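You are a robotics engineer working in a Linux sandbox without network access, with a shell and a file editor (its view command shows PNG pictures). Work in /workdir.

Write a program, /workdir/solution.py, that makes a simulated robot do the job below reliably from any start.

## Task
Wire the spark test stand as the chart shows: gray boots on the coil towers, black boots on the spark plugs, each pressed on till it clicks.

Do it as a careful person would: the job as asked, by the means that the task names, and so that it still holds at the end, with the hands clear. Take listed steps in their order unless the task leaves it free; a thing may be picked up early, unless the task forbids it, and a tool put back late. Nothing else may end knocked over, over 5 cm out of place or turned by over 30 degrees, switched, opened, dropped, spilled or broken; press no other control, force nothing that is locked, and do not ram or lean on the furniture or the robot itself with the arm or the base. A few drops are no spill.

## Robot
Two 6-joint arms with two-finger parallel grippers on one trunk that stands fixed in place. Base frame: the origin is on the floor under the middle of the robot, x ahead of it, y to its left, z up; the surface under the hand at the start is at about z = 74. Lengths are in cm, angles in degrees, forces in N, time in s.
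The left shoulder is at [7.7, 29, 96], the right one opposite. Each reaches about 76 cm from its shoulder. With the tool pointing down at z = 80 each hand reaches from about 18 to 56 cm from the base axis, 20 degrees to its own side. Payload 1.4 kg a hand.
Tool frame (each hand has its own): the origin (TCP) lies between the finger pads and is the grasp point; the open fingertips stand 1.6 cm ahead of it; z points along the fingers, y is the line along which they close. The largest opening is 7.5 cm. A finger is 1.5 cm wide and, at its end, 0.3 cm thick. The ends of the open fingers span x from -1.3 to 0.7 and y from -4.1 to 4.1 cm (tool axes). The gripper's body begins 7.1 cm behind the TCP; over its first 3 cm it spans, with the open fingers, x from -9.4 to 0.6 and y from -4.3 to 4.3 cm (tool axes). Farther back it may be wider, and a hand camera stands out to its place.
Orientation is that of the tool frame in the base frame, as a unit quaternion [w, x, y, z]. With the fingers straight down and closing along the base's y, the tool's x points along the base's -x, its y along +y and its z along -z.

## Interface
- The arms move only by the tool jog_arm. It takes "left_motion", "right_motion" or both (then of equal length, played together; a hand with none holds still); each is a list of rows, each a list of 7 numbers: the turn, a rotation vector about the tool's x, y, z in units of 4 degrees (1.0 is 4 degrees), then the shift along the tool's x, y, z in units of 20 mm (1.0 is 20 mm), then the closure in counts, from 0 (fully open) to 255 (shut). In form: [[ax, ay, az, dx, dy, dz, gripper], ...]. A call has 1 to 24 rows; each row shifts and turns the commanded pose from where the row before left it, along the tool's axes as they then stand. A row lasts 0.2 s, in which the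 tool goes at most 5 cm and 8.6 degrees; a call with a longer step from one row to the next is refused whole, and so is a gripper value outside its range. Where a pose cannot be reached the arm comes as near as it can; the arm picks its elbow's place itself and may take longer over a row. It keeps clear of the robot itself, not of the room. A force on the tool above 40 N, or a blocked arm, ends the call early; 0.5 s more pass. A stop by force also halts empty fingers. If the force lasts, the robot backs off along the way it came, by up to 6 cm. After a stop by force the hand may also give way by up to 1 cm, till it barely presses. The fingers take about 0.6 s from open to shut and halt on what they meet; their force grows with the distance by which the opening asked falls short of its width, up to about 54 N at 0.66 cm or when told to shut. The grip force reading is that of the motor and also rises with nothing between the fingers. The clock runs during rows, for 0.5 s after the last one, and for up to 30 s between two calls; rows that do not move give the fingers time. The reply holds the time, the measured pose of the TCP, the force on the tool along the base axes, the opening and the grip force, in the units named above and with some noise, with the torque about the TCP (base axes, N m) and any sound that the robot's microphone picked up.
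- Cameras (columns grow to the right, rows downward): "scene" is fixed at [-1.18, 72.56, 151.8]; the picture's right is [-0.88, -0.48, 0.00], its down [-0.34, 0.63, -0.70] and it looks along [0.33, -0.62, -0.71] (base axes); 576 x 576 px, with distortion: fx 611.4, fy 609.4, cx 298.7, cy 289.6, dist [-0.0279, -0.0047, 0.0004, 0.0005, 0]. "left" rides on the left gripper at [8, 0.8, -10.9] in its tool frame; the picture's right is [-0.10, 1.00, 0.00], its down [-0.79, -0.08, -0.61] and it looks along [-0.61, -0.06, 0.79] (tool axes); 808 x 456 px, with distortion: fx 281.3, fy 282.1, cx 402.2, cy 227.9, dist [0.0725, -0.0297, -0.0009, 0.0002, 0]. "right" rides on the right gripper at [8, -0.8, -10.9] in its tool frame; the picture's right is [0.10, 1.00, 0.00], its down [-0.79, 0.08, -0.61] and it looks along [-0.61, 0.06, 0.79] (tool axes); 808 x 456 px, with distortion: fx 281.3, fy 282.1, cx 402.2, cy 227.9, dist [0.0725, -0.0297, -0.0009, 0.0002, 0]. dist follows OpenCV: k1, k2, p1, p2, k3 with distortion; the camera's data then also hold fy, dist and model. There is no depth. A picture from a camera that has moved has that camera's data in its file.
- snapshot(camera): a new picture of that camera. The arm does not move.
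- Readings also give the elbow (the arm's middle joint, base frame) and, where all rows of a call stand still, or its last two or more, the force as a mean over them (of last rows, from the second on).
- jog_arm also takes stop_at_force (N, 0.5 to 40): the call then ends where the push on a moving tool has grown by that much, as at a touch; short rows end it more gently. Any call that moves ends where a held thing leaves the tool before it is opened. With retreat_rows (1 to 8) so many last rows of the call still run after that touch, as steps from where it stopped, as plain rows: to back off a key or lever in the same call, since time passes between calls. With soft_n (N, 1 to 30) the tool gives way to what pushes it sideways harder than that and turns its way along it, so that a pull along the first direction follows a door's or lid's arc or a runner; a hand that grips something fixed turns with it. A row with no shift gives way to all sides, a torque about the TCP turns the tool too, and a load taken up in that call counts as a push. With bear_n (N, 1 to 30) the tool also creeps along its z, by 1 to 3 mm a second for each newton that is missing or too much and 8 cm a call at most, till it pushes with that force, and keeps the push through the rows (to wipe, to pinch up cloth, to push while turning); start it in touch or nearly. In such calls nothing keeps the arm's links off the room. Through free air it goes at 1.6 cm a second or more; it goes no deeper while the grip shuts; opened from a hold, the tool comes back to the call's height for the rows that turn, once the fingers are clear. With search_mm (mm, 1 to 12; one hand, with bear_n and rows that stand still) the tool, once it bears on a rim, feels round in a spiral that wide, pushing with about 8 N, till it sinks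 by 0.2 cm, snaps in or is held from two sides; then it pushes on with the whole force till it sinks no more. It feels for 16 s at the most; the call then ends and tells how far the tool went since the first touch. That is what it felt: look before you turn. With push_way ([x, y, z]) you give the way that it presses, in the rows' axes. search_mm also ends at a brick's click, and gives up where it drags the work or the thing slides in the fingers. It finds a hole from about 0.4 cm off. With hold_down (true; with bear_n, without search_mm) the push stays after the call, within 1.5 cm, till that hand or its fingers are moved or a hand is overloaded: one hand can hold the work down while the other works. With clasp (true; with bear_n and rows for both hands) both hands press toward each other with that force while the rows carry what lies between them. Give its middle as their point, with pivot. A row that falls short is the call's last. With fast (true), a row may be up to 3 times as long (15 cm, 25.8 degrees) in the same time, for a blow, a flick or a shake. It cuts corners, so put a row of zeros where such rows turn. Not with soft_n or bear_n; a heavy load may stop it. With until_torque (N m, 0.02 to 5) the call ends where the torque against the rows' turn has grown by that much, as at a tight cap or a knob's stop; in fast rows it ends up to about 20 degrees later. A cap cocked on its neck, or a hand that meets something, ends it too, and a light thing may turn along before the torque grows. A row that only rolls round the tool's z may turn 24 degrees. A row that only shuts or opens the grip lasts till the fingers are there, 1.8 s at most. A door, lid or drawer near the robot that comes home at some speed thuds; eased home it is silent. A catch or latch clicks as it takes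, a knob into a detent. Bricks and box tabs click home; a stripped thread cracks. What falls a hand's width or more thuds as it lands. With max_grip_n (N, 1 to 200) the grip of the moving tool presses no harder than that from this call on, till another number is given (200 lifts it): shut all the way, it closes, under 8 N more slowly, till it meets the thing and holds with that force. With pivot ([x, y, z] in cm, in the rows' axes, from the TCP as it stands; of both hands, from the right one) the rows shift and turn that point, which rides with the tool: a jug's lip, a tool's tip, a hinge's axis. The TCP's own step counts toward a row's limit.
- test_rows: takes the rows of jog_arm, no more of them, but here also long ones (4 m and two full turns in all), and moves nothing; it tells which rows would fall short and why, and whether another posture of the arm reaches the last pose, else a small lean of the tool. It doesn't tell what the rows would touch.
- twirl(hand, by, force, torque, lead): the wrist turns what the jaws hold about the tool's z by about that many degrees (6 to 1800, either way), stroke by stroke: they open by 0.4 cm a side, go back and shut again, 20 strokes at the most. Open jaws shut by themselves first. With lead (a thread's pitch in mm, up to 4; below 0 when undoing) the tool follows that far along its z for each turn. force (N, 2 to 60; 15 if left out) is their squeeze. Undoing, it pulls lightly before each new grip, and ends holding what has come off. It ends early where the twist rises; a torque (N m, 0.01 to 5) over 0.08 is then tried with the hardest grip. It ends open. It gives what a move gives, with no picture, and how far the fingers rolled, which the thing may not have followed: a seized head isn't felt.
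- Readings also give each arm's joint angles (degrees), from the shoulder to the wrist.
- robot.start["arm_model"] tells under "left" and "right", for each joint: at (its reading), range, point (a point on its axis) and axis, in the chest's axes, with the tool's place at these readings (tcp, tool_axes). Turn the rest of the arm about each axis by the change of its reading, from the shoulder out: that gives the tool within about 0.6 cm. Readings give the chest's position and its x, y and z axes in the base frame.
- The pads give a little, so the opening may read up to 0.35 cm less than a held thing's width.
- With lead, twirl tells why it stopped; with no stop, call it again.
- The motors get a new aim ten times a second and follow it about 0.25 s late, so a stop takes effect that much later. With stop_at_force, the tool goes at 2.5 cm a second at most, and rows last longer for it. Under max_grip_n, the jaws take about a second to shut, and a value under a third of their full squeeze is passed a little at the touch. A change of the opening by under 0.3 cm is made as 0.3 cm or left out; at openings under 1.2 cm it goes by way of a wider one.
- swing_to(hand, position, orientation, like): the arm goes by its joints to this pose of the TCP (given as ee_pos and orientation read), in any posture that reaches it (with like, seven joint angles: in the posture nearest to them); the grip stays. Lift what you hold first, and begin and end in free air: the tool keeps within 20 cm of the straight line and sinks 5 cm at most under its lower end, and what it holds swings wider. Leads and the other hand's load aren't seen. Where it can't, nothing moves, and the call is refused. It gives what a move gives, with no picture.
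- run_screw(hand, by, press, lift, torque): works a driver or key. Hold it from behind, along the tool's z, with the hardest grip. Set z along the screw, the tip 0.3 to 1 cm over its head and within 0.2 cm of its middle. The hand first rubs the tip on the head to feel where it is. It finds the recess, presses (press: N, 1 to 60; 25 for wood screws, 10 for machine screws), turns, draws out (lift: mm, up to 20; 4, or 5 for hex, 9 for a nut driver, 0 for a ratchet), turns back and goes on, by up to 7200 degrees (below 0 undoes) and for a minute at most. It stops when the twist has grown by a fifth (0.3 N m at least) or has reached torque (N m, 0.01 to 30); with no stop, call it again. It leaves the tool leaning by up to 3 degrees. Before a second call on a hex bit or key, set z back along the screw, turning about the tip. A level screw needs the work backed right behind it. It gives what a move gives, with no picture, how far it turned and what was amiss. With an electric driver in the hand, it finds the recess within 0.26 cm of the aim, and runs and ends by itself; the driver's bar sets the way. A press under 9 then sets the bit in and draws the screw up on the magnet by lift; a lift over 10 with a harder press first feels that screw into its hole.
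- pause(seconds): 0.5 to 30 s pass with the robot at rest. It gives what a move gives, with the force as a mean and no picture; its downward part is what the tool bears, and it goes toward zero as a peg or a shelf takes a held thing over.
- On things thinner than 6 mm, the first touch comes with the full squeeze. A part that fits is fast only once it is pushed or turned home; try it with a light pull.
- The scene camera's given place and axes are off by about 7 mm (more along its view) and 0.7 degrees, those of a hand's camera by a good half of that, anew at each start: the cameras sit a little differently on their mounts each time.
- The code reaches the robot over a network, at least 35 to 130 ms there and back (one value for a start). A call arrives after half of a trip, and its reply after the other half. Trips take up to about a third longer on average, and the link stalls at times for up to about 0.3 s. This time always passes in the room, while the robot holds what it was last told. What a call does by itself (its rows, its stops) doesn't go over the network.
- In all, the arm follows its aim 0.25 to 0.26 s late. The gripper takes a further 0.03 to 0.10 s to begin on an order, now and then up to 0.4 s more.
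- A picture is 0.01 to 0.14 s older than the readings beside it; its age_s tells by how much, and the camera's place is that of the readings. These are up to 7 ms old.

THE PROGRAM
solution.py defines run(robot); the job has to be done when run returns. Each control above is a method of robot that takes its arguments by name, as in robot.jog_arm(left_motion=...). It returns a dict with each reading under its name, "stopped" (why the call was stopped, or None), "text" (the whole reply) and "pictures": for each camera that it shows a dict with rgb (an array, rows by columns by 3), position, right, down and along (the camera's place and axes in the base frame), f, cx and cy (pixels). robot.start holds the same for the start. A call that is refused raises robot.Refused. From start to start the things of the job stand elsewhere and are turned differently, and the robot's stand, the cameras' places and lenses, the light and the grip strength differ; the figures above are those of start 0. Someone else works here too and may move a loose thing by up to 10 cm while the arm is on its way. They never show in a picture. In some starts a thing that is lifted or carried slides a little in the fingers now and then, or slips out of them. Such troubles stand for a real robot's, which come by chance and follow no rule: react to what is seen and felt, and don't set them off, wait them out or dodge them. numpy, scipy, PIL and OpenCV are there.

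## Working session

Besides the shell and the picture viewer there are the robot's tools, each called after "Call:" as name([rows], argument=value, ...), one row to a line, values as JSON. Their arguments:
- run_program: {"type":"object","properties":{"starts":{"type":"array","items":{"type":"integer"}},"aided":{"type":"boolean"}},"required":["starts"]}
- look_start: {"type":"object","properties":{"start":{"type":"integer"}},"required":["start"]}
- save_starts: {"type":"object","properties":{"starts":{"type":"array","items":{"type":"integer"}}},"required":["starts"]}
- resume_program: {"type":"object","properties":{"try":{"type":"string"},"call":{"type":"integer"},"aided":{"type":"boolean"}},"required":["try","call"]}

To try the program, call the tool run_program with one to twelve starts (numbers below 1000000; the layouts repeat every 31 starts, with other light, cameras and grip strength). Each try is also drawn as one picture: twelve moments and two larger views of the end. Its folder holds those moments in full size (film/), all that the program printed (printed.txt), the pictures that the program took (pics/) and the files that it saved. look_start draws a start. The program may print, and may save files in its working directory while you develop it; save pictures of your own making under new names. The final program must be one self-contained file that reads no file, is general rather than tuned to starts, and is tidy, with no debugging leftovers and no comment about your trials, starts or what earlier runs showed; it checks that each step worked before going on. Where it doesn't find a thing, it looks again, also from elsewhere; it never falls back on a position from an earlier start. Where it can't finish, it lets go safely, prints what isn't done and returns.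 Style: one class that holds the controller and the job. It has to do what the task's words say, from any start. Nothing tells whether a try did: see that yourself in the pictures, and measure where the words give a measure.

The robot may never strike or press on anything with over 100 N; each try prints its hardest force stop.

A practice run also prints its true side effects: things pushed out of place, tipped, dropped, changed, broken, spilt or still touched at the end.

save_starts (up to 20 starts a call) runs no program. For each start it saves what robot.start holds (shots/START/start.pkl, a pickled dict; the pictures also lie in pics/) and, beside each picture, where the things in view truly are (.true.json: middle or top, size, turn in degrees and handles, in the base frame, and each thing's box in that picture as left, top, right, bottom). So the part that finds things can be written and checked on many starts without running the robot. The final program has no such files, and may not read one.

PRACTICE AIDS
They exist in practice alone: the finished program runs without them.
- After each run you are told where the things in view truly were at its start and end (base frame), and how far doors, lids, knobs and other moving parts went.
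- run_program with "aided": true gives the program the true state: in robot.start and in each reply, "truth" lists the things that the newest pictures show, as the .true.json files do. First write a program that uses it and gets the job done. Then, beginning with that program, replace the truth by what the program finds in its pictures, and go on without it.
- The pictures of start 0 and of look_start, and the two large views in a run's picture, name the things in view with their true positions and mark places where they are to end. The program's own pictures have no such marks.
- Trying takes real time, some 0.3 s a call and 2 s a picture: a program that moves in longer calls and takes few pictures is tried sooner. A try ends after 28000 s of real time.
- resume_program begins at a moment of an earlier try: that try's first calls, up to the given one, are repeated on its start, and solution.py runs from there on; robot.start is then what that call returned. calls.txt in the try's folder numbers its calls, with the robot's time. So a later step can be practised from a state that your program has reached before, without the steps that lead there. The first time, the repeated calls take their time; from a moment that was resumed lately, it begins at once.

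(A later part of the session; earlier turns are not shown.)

View /workdir/dev/z.png

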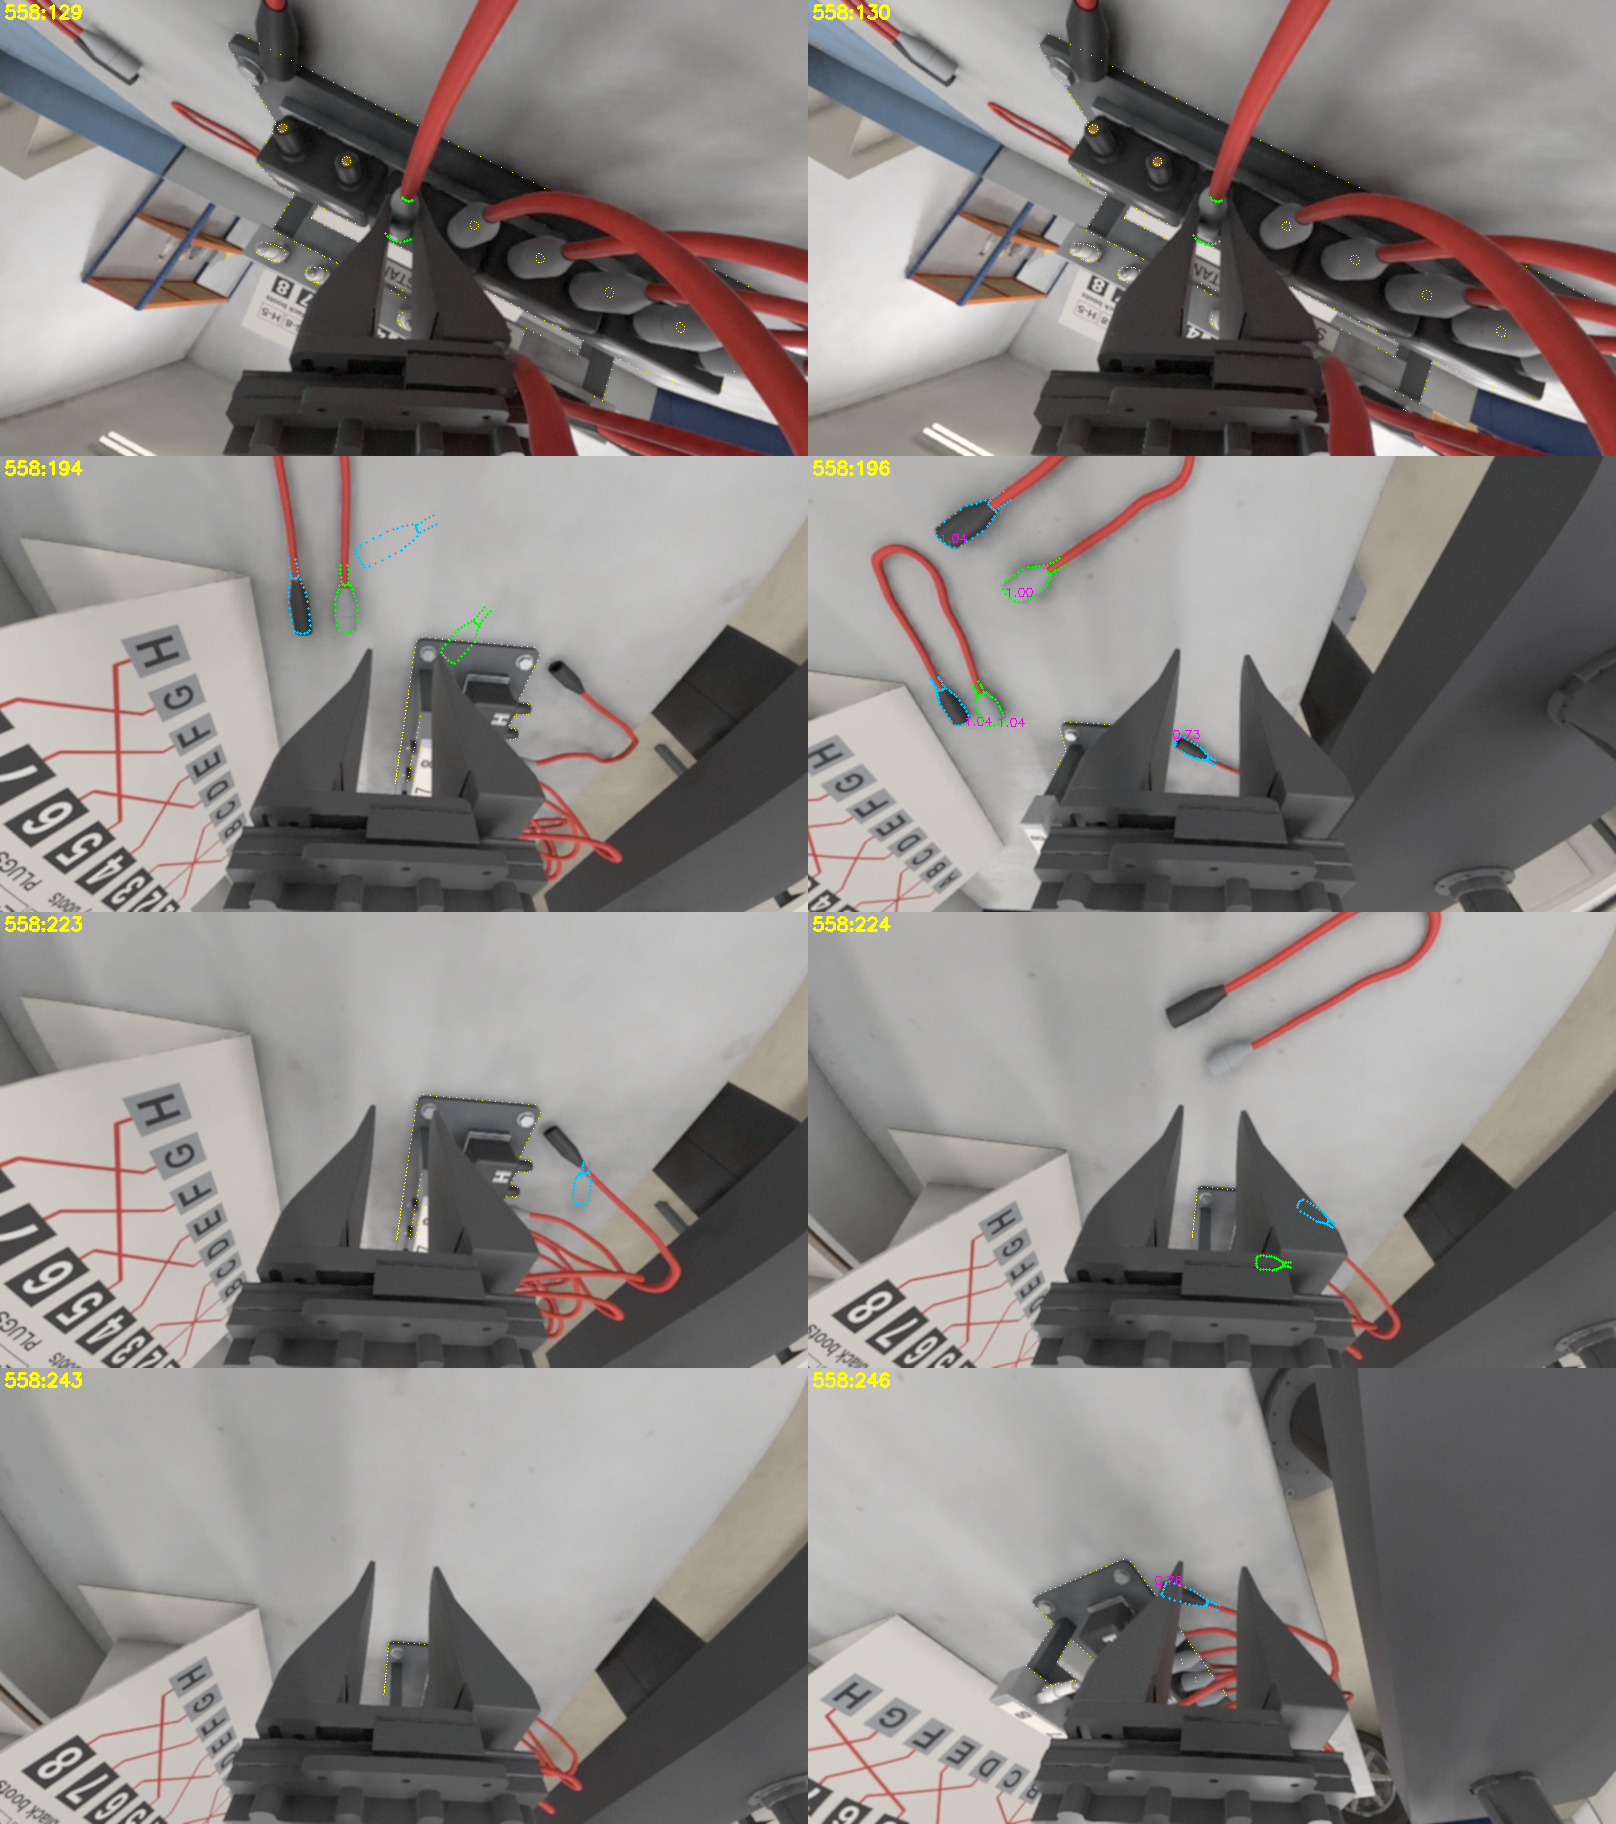

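```bash
cd /workdir; wc -l src/*.py; sed -n 1,420p src/j_job.py
```

```text
    59 src/a_head.py
   259 src/b_vision.py
    84 src/c_arm.py
    65 src/d_hand.py
   109 src/e_stand.py
   259 src/f_boots.py
   122 src/f_cables.py
    61 src/g_calib.py
   183 src/h_space.py
   855 src/j_job.py
  2056 total


# --------------------------------------------------------------------- job

WIRING = {"A": "3", "B": "2", "C": "1", "D": "6", "E": "4", "F": "7", "G": "8", "H": "5"}

# Each lead with the posts that its boots go to in turn. The towers are filled from the middle out. At a tower the
# hand needs the plug above it and those next to that one bare, so some black boots wait on another plug, unclicked.
MOVES = "D:D5 C:C4 B:B3 A:A B:2 C:1 D:3 E:E4 F:F5 G:G6 H:H G:8 F:7 D:6 H:5 A:3"
HUNG = {"gray": 1.7, "black": 1.9}
PARKED = np.radians([-58, 5, 92, 80, 90, 0])
STAND_OFF = 1.3  # how far before a post a boot is brought to its height
ABOVE_ALL = 14.5
HANGING = 24.0  # held this high by one boot, a lead hangs clear of the table
TOUCH = 20.0  # the force at which a hand that comes down stops
AWKWARD, BLOCKED = 1.2, 5.0  # costs of a plan: from here on it is avoided, and from there on never tried
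SIDE_VIEWS = ((-4, 25, -90), (16, 25, -90), (14, 39, -90), (-4, 39, -90))  # x, y and heading, on the left
WIDER_VIEWS = ((-8, 6, 0), (-10, 22, -60), (-8, 48, -70), (10, 50, -70), (26, 34, -70))
BLACK_VIEWS = ((((0, 0), (3, -60)), (1,), 0.45),  # shifts and headings, heights to search at, least merit
               (((-7, -40), (7, 20)), (1, 3.5, 6), 0.45), (((-3, -90), (-9, 20)), (1, 3.5, 6), 0.1))
DRAWS = ((-2.5, 0, 0), (-4, 0, 0), (-4, 3, 0), (-4, -3, 0), (-1, 4, 0), (-1, -4, 0), (-6, 0, 0))
TRIM_LIMIT = np.radians([1, 1, 1.2, 3.5, 3.5, 3.5])


class SparkStandWirer:
    """Wires the stand lead by lead. All poses are in the stand's frame; a step that fails raises RuntimeError."""

    def __init__(self, robot):
        self.robot, self.reply = robot, robot.start
        self.model, self.fixed, self.chart = stand_model(), stand_balls(), chart_balls(frame(origin=28 * X))
        self.errors, self.covariance, self.sightings = ERROR_MEAN.copy(), np.diag(ERROR_SPREAD ** 2), []
        self.aim = {hand: self.reading(hand) for hand in HANDS}
        self.nominal = {hand: inverse(self.aim[hand]) @ view_of(robot.start["pictures"][hand]).pose for hand in HANDS}
        self.mount = dict(self.nominal)
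        self.offset = {hand: np.zeros(6) for hand in HANDS}  # true joint angles less read ones, as last seen
        self.trim = {hand: np.zeros(6) for hand in HANDS}  # commanded joint angles less those reached
        self.counts = dict.fromkeys(HANDS, 0)
        self.adrift = set()  # hands whose commanded pose is known only roughly, since they were stopped
        self.hand = "left"
        self.held = None  # the boot in the fingers, in the tool's frame
        self.places, self.depths = {}, {}  # the post that each (lead, kind) is on; how deep on each post
        self.seated = set()  # the posts whose boot has clicked
        self.loose, self.cables = [], np.zeros((0, 4))  # boots and bits of cable on the table, as last seen
        self.lying, self.spurned = [], []  # the leads that were left on the table; where picks have failed
        self.waiting = {}  # for each lead on a tower, where its loose black boot was last seen
        self.trail = []  # the way that the held boot has come
        self.laid = None  # where a lead has just been laid down, on top of all others
        self.clicked = False

    # ---- arm control

    def reading(self, hand):
        axes = Rotation.from_quat(np.roll(self.reply[hand + "_orientation"], -1)).as_matrix()
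        return frame(axes, self.reply[hand + "_ee_pos"])

    def gap(self):
        return self.reply[self.hand + "_finger_gap"]

    def joints(self):
        return joints_for(self.hand, self.reading(self.hand))[0]

    def joints_at(self, pose):
        return joints_for(self.hand, stand_pose(self.errors) @ pose, self.offset[self.hand])[0]

    def pose_at(self, joints):
        return inverse(stand_pose(self.errors)) @ chain(self.hand, joints + self.offset[self.hand])[0]

    def tool(self):
        return self.pose_at(self.joints())

    def jog(self, rows, **options):
        """Play rows of turns and shifts; returns whether they ran through."""
        hand = self.hand
        for first in range(0, len(rows), 24):
            motion = [[*map(float, row), self.counts[hand]] for row in rows[first:first + 24]]
            self.reply = self.robot.jog_arm(**{hand + "_motion": motion}, **options)
            self.clicked |= "snap" in self.reply["text"]
            if self.reply["stopped"] or "out of reach" in self.reply["text"]:
                self.aim[hand], self.trim[hand] = self.reading(hand), np.zeros(6)
                self.adrift.add(hand)
                return False
        return True

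    def anchor(self):
        """Give the commanded pose outright, so that it is known exactly again."""
        hand, aim = self.hand, self.aim[self.hand]
        with suppress(self.robot.Refused):
            self.reply = self.robot.swing_to(
                hand=hand, position=aim[:3, 3].tolist(), like=self.reply[hand + "_joint angles"],
                orientation=np.roll(Rotation.from_matrix(aim[:3, :3]).as_quat(), 1).tolist())
            self.adrift.remove(hand)

    def drive(self, stops, stride=1.5, **options):
        """Command the arm through these joint angles."""
        hand, rows = self.hand, []
        for joints in joint_path(hand, [joints_for(hand, self.aim[hand])[0], *np.clip(stops, *LIMITS.T)], stride):
            pose = chain(hand, joints)[0]
            rows.append(step_of(inverse(self.aim[hand]) @ pose) / np.repeat([np.radians(4), 2], 3))
            self.aim[hand] = pose
        return self.jog(rows + [np.zeros(6)], **options)

    def reach(self, goal, tolerance=0.15, tries=3, **options):
        """Bring the tool to a pose nearby, making up for the joints' sag and friction."""
        target, trim = self.joints_at(goal), self.trim
        for _ in range(tries):
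            if not self.drive([target + trim[self.hand]], **options):
                return False
            miss = step_of(inverse(goal) @ self.tool())
            if np.linalg.norm(miss[3:]) < tolerance and np.linalg.norm(miss[:3]) < 0.03:
                break
            trim[self.hand] = np.clip(trim[self.hand] + 0.8 * (target - self.joints()), -TRIM_LIMIT, TRIM_LIMIT)
        return np.linalg.norm(miss[3:]) < 0.6

    def raised(self, pose, height):
        """Joint angles for a pose lifted by so much; if the reach needs it, drawn toward the shoulder or tipped ahead."""
        hand, based = self.hand, stand_pose(self.errors) @ frame(origin=height * Z) @ pose
        inward = unit((BASE * [1, HANDS[hand], 1] - based[:3, 3]) * [1, 1, 0])
        pull, tilt = np.array(list(itertools.product(range(-11, 25), range(0, 1 if self.held else 25, 8)))).T * (height > 0)
        axes = Rotation.from_rotvec(np.outer(np.radians(tilt), np.cross(Z, inward))).as_matrix() @ based[:3, :3]
        joints, room = joints_for(hand, frame(axes, based[:3, 3] + np.outer(pull, inward)), self.offset[hand])
        best = (np.minimum(room, 0.12) - 0.002 * abs(pull) - 0.0004 * tilt).argmax()
        return np.clip(joints[best], *(LIMITS + [0.05, -0.05]).T)

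    def travel(self, goal, floor=ABOVE_ALL):
        """Go to a pose by the lowest clear way that keeps the tool above a floor."""
        hand = self.hand
        self.offset[hand] = joint_errors(self.errors, hand).copy()
        ends, balls, routes = (self.tool(), goal), self.obstacles(), []
        for rise in (0, 3, 6, 10, 15):
            stops = [self.raised(end, max(floor - end[2, 3], 0) + rise) for end in ends]
            poses = np.array([self.pose_at(joints) for joints in joint_path(hand, stops, 2.5)])
            low = np.maximum(floor - 1 - poses[:, 2, 3], 0)
            routes.append(((self.strain(hand, poses, self.gap(), balls, 1.5) + low).max() + 0.03 * rise, stops))
        self.follow([*min(routes, key=lambda route: route[0])[1], self.joints_at(goal)])
        if hand in self.adrift and not self.held:
            self.anchor()

    def follow(self, stops):
        """Go through these joint angles in free air."""
        hand = self.hand
        self.trail += [self.joints(), *stops]
        self.trim[hand] *= 0.3
        path = joint_path(hand, [joints_for(hand, self.aim[hand])[0], *(stops + self.trim[hand])], 2.5 if self.held else 4.5)
        if not self.drive([off_body(hand, joints, self.gap()) for joints in path], 4.8):
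            raise RuntimeError("the arm was stopped on its way")

    def use(self, hand):
        """Work with this hand; the other one is parked first."""
        if hand != self.hand:
            self.park()
            self.hand = hand

    def park(self):
        self.travel(self.pose_at(PARKED))

    def open_to(self, gap):
        counts = round(255 * (1 - gap / 7.5))
        if counts != self.counts[self.hand]:
            self.counts[self.hand] = counts
            self.jog([np.zeros(6)])

    # ---- seeing

    def picture(self):
        return view_of(self.robot.snapshot(camera=self.hand)["pictures"][self.hand])

    def look(self, view=None, gap=None, place=True):
        """A picture from the hand, placed on the stand; this also refines what is known of the arm's errors."""
        hand, view, mount = self.hand, view or self.picture(), self.mount[self.hand]
        joints = joints_for(hand, view.pose @ inverse(self.nominal[hand]))[0]
        view.pose = mount
        view.hidden = grown(hand_mask(view, gap or self.gap()), 1)
        in_hand = covered(view, [boot_hull(self.held)] if self.held else [])
        view.pose = expected = self.pose_at(joints) @ mount
        if not place:
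            return view
        boots = covered(view, [boot_hull(boot) for boot in self.mounted()])
        jacobian = camera_pose(self.errors, hand, joints, mount)[1]
        information = register(view, self.model, grown(view.hidden | view.red | in_hand | boots, 3), expected,
                               jacobian @ self.covariance @ jacobian.T + UNMODELLED,
                               widely=sum(seen.hand == hand for seen in self.sightings) < 6)
        if information is not None:
            self.sightings = [seen for seen in self.sightings[-70:]
                              if seen.hand != hand or np.abs(seen.joints - joints).max() > 0.08]
            self.sightings.append(SimpleNamespace(
                hand=hand, joints=joints, mount=mount, pose=view.pose,
                weight=information @ np.linalg.inv(4 * np.eye(6) + UNMODELLED @ information)))
            self.errors, self.covariance = calibrate(self.errors, self.sightings)
            self.offset[hand] = joints_for(hand, stand_pose(self.errors) @ view.pose @ inverse(mount))[0] - joints
        return view

    def find_the_stand(self):
        """Find the stand roughly, from the hand that sees it best."""
        for attempt in range(4):
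            found = []
            for self.hand in HANDS:
                if attempt:
                    self.drive([np.radians([30 - 12 * attempt, 12, 85, 95 - 12 * attempt, 90, 20 * attempt - 30])], 4.5)
                view = self.picture() if attempt else view_of(self.robot.start["pictures"][self.hand])
                pose, view.pose = view.pose, self.nominal[self.hand]
                blocked, view.pose = grown(hand_mask(view, self.gap()), 6) | view.red, pose
                found.append((*find_stand(view, self.model, blocked), self.hand))
            found.sort(key=lambda result: -result[1])
            stand, match, _ = found[0]
            if match > 0.65:
                self.errors[12:] = *stand[:3, 3], turn_of(stand[:3, :3])[2]
                self.covariance[12:, 12:] = np.diag([1, 1, 0.01, 0.003])
                return [hand for *_, hand in found]
        raise RuntimeError("the stand wasn't found")

    def calibrate_hands(self):
        """Find each camera on its hand and each hand on the stand."""
        hands = self.find_the_stand()
        for self.hand in hands:
            first, gap = self.picture(), self.gap()
            self.travel(self.viewpoint([2, 21 * HANDS[self.hand], 0], -20 * HANDS[self.hand], 30), 22)
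            self.open_to(OPENING["gray"])
            shots = [(first, gap), (self.picture(), self.gap())]
            self.mount[self.hand] = find_mount([(copy(view), gap) for view, gap in shots], self.nominal[self.hand])[0]
            for view, gap in shots:
                self.look(view, gap)
            self.park()

    def viewpoint(self, target, heading, distance):
        """A tool pose from which the hand's camera has a target well in view, looking about along a heading."""
        swing, pitch, lean, extra = np.array(list(itertools.product(
            range(-60, 61, 15), range(-10, 41, 10), (0, 15, -15), (-4, 0, 4)))).T
        axes = attitude(heading + swing, pitch, lean)
        eye = self.mount[self.hand][:3, 3] + (distance + extra)[:, None] * unit([-0.33, 0, 1])
        poses = frame(axes, target - (axes @ eye[:, :, None])[..., 0])
        dislike = (swing / 60) ** 2 + ((pitch - 5) / 50) ** 2 + (lean / 40) ** 2 + (extra / 10) ** 2
        return poses[(self.strain(self.hand, poses, 3.5, self.obstacles(), 2.5) * 3 + dislike).argmin()]

    def survey(self, spots, heights=(1.0,), earlier=()):
        """Look at each (place, heading, distance) and note the loose boots at these heights; returns all the views."""
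        views = list(earlier)
        for place, heading, distance in spots:
            self.travel(self.viewpoint(place, heading, distance))
            view = self.look(place=abs(place[1]) < 35)
            view.hidden |= grown(covered(view, [boot_hull(boot) for boot in self.mounted()]), 4)
            view.boots = [boot for height in heights for boot in loose_boots(view, distance + 14, height)]
            views.append(view)
        self.loose = distinct([triangulated(boot, views) for boot in distinct([b for view in views for b in view.boots])])
        self.cables = np.zeros((0, 4))
        return views

    def mounted(self, but=None):
        return [boot_on(post, depth) for post, depth in self.depths.items() if post != but]

    # ---- planning

    def obstacles(self, but=None):
        """Balls for the chart, the stand and the boots on it, less one post and its boot."""
        balls = self.fixed
        if but:
            balls = balls[(np.linalg.norm(balls[:, 1:3] - tip_of(but)[1:], axis=1) > 0.01)]
        return np.vstack([balls, self.chart] + [boot_balls(boot) for boot in self.mounted(but)])

    def strain(self, hand, poses, gap, balls, margin=0.6):
        """How near each tool pose comes to the arm's limits or to a collision: 0 is well clear, 2 or more touches."""
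        shape, poses = poses.shape[:-2], poses.reshape(-1, 4, 4)
        based = stand_pose(self.errors) @ poses
        joints, room = joints_for(hand, based, joint_errors(self.errors, hand))
        read = based @ inverse(based[room.argmax()]) @ chain(hand, joints[room.argmax()])[0]
        body = np.minimum(*(body_clearance(hand_corners(frame(axes[:, :3, :3], read[:, :3, 3]), hand, gap))
                            for axes in (based, read)))
        heights = hand_corners(poses, hand, gap)[..., 2]
        return 2 * (shortfall(room, 0.14) + shortfall(body - 0.1, margin)
                    + shortfall(ball_clearance(poses, gap, balls), margin)
                    + shortfall(heights.min(axis=1), margin / 2) + shortfall(heights[:, :8].min(axis=1), 3)).reshape(shape)

    def post_strain(self, hand, post, grips):
        """For each lean and grip: the strain of putting a boot on a post, or taking it off."""
        kind, balls = kind_of(post), self.obstacles(post)
        width = 2 * PROFILE[kind][-1, 1] - 0.1
        on, home, off = (boot_on(post, depth).pose @ ROLLS[:, None] @ grips
                         for depth in (SEATED[kind] + 0.2, SEATED[kind] + 0.5, -0.7))
        above = lifted(on, ROLLS[:, None], 5)
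        return 0.8 * LEANS[:, None] ** 2 + np.maximum.reduce([
            self.strain(hand, on, OPENING[kind], balls), self.strain(hand, home, width, balls),
            self.strain(hand, off, width, balls), self.strain(hand, above, width, balls[:0]) / 2])

    def finger_room(self, poses, boot):
        """For each sidestep and tool pose: the room that the fingers have to shut on a loose boot and nothing else."""
        gap, poses = OPENING[boot.kind], poses.reshape(-1, 4, 4)
        clutter = np.vstack([self.cables[apart(self.cables, along(boot, [-0.5]))[:, 0] > 1.3]]
                            + [boot_balls(other) for other in self.loose
                               if np.linalg.norm(along(other, 0.5) - along(boot, 0.5)) > 1.1])
        return np.array([np.minimum(ball_clearance(poses @ frame(origin=step * Y), gap, clutter, True), 0.6 - abs(step))
                         for step in SIDESTEPS])

    def table_strain(self, hand, boot, grips, lean):
        """For each lean and grip: the strain of taking a loose boot."""
        sunk = max(PROFILE[boot.kind][-1, 1] - along(boot, STATION[boot.kind])[2], 0)
        rolled, gap = frame(origin=sunk * Z) @ levelled(boot) @ ROLLS[:, None], OPENING[boot.kind]
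        poses, balls = rolled @ grips, self.obstacles()
        return (self.strain(hand, poses, gap, balls) + self.strain(hand, lifted(poses, rolled, 4.5), gap, balls) / 2
                + np.minimum(0.6 * shortfall(self.finger_room(poses, boot).max(axis=0), 0.4), 1.5).reshape(poses.shape[:2])
                + (1.5 + 10 * abs(lean)) * (LEANS[:, None] - lean) ** 2)

    def plan(self, boot, source, post, lean=0.0, same_hand=False):
        """The hand, lean and grip that suit taking a boot and, if one is given, putting it on a post.

        A gray boot is left to the hand that works on its side. The cost leaves out what the post alone would cost.
        """
        (grips, dislike), plans, least = grip_choices(boot.kind, either_way=not (source or post)), [], np.inf
        for hand in [self.hand] if same_hand or boot.kind == "gray" else HANDS:
            ahead = dislike + (self.post_strain(hand, post, grips).min(axis=0) if post else 0)
            cost = self.post_strain(hand, source, grips) if source else self.table_strain(hand, boot, grips, lean)
            cost, least = cost + ahead + 0.15 * (hand != self.hand), min(least, ahead.min())
            roll, grip = np.unravel_index(cost.argmin(), cost.shape)
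            plans.append(SimpleNamespace(cost=cost.min(), hand=hand, roll=ROLLS[roll], grip=grips[grip]))
        best = min(plans, key=lambda plan: plan.cost)
        best.cost -= least
        return best

    def plan_pinch(self, lead):
        """Where the present hand best takes a lead by its cable."""
        (poses, nodes, dislike), gap, balls = pinch_choices(lead), OPENING["cable"], self.obstacles()
        poses = off_table(poses, gap, 0.3)
        clutter = np.vstack([np.c_[other.points, GIRTH] for other in [lead] + self.lying])
        cost = (dislike + self.strain(self.hand, poses, gap, balls, 1.2) + self.failures_at(lead.points[nodes])
                + self.strain(self.hand, frame(origin=4 * Z) @ poses, gap, balls, 1.2) / 2
                + np.minimum(0.5 * shortfall(ball_clearance(poses, gap, clutter), 0.6), 3))
        best = cost.argmin()
        return SimpleNamespace(cost=cost[best], pose=poses[best], cable=lead.points[nodes[best] - 2:nodes[best] + 3])

    def plan_draw(self, boot, shift):
        """Where a hand best pinches the cable behind a loose boot, to shift it by so much."""
        cable, gap, balls, plans = along(boot, np.linspace(-1.4, -3.0, 5)), OPENING["cable"], self.obstacles(), []
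        swing, pitch, lean = np.array(list(itertools.product((0, 18, -18), range(-16, 21, 3), (0, 8, -8)))).T
        poses = off_table(frame(attitude(np.degrees(heading_of(boot)) + swing, pitch, lean), cable[2]), gap, 0.3)
        moved = frame(origin=shift + 1.5 * Z) @ poses
        for hand in HANDS:
            cost = (self.strain(hand, poses, gap, balls) + self.strain(hand, moved, gap, balls) / 2
                    + (swing / 30) ** 2 + (pitch / 60) ** 2 + (lean / 30) ** 2 + 0.3 * (hand != self.hand))
            plans.append(SimpleNamespace(cost=cost.min(), hand=hand, pose=poses[cost.argmin()], cable=cable, shift=shift))
        return min(plans, key=lambda plan: plan.cost)

    def crowding(self, outlines, leads):
        """For each set of points on the table: how near it comes to these leads, to fixed things or to the table's edge."""
        balls = self.obstacles()
        taken = KDTree(np.vstack([balls[balls[:, 2] < 5, :2]] + [lead.points[:, :2] for lead in leads]))
        return (6 * shortfall(taken.query(outlines[..., :2])[0], 3).mean(axis=-1)
                + 6 * shortfall(outlines[..., 0].min(axis=-1) + 14, 4))

    def failures_at(self, points):
        return np.sum([np.linalg.norm(points - spot, axis=-1) < 2 for spot in self.spurned], axis=0)

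    def bother(self, lead, post):
        """How hard it is to take a lead by its gray boot and, if one is given, put that on a post."""
        gray = lead.boots.get("gray")
        if not gray:
            return BLOCKED
        return self.plan(gray, None, post).cost + self.failures_at(along(gray, 2.0)) + 4 * max(0.8 - gray.merit, 0)

    # ---- finding boots

    def find_lead(self, post):
        """The loose lead that is best taken next to a tower: on top of the others, and most in the way."""
        def dislike(lead):
            return (min(self.bother(lead, post), 2) / 2 + 3 * sum(beneath(lead, other) for other in leads)
                    + 0.06 * apart(lead.points, tip_of(post)[None] - 7 * X).min() + self.failures_at(lead.points).max() / 2
                    + 0.5 * is_crossed(lead) + 1.5 * (len(lead.boots) < 2) + 3 * ("gray" not in lead.boots))

        side, laid, self.laid = side_of(post), self.laid, None
        fixed_ends = np.array([along(boot, -1.0) for boot in self.mounted()] + [99 * X])
        self.use(hand_at(side))
        for spots in (SIDE_VIEWS, WIDER_VIEWS):
            views = self.survey([([x, y * side, 0], heading * side, 28) for x, y, heading in spots])
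            for bend in [along(boot, -16.0) * [1, 1, 0] for boot in self.loose if boot.merit > 0.8]:
                if abs(bend[1]) > 40 and sum(not flagged(view.hidden, project(view, bend)) for view in views) < 2:
                    views = self.survey([(bend, -80 * side, 28)], earlier=views)
            chart, match = find_chart(views)
            if match > 0.75:
                self.chart = chart_balls(chart)
            leads = traced_leads(views, [boot for boot in self.loose if boot.merit > 0.55])
            choices = [lead for lead in leads if np.linalg.norm(lead.points[:, None] - fixed_ends, axis=2).min() > 1.5]
            if choices:
                self.cables = np.vstack([np.c_[lead.points, GIRTH][5:-5] for lead in leads])
                if laid is not None:
                    min(leads, key=lambda lead: apart(lead.points, laid[None]).min()).on_top = True
                best = min(choices, key=dislike)
                self.lying = [lead for lead in leads if lead is not best]
                return best
        raise RuntimeError("no loose lead was found")

    def find_black(self, lead):
        """The loose black boot whose cable runs toward that of a lead's gray boot."""
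        tower = self.places[lead, "gray"]
        tip, side = tip_of(tower), side_of(tower)
        self.use(hand_at(side))
        junction, bend = np.array([-5.5, tip[1] + 7 * side, 1]), np.array([-15, tip[1] + 2.5 * side, 1])
        foreign = ([other.boots["black"] for other in self.lying if "black" in other.boots]
                   + [boot for other, boot in self.waiting.items() if other != lead])

        def misfit(boot):
            known = any(np.linalg.norm(along(boot, 0.0) - along(other, 0.0)) < 1.5 for other in foreign)
            return (np.linalg.norm(along(boot, -10.0) - bend) + 0.5 * np.linalg.norm(along(boot, 0.0) - junction)
                    + 9 * known + 10 * max(0.8 - boot.merit, 0))

        for looks, heights, least in BLACK_VIEWS:
            self.survey([(junction + [1.5, shift * side, 0], heading * side, 23) for shift, heading in looks], heights)
            boots = [boot for boot in self.loose if boot.kind == "black" and boot.merit > least and misfit(boot) < 14]
            if boots:
                return min(boots, key=misfit)
        raise RuntimeError("the black boot wasn't found")

    def see_on(self, post):
        """The boot that hangs or sits on a post, as it shows from here."""
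        view, expected = self.look(), boot_on(post, self.depths[post], (4, 5, 0.35, 0.3, 0.2))
        boot = fit_boot(view, expected)
        mouth = along(boot, length_of(boot.kind)) - tip_of(post)
        if boot.merit > 0.4 and np.hypot(mouth[1], mouth[2] / 2) < 0.7:
            self.depths[post] = mouth[0]
            return boot
        if not view.share:
            raise RuntimeError("the stand can't be made out")
        if post not in self.seated and (boot.merit > 0.8 or post_is_bare(view, expected)):
            self.forget(post)
```

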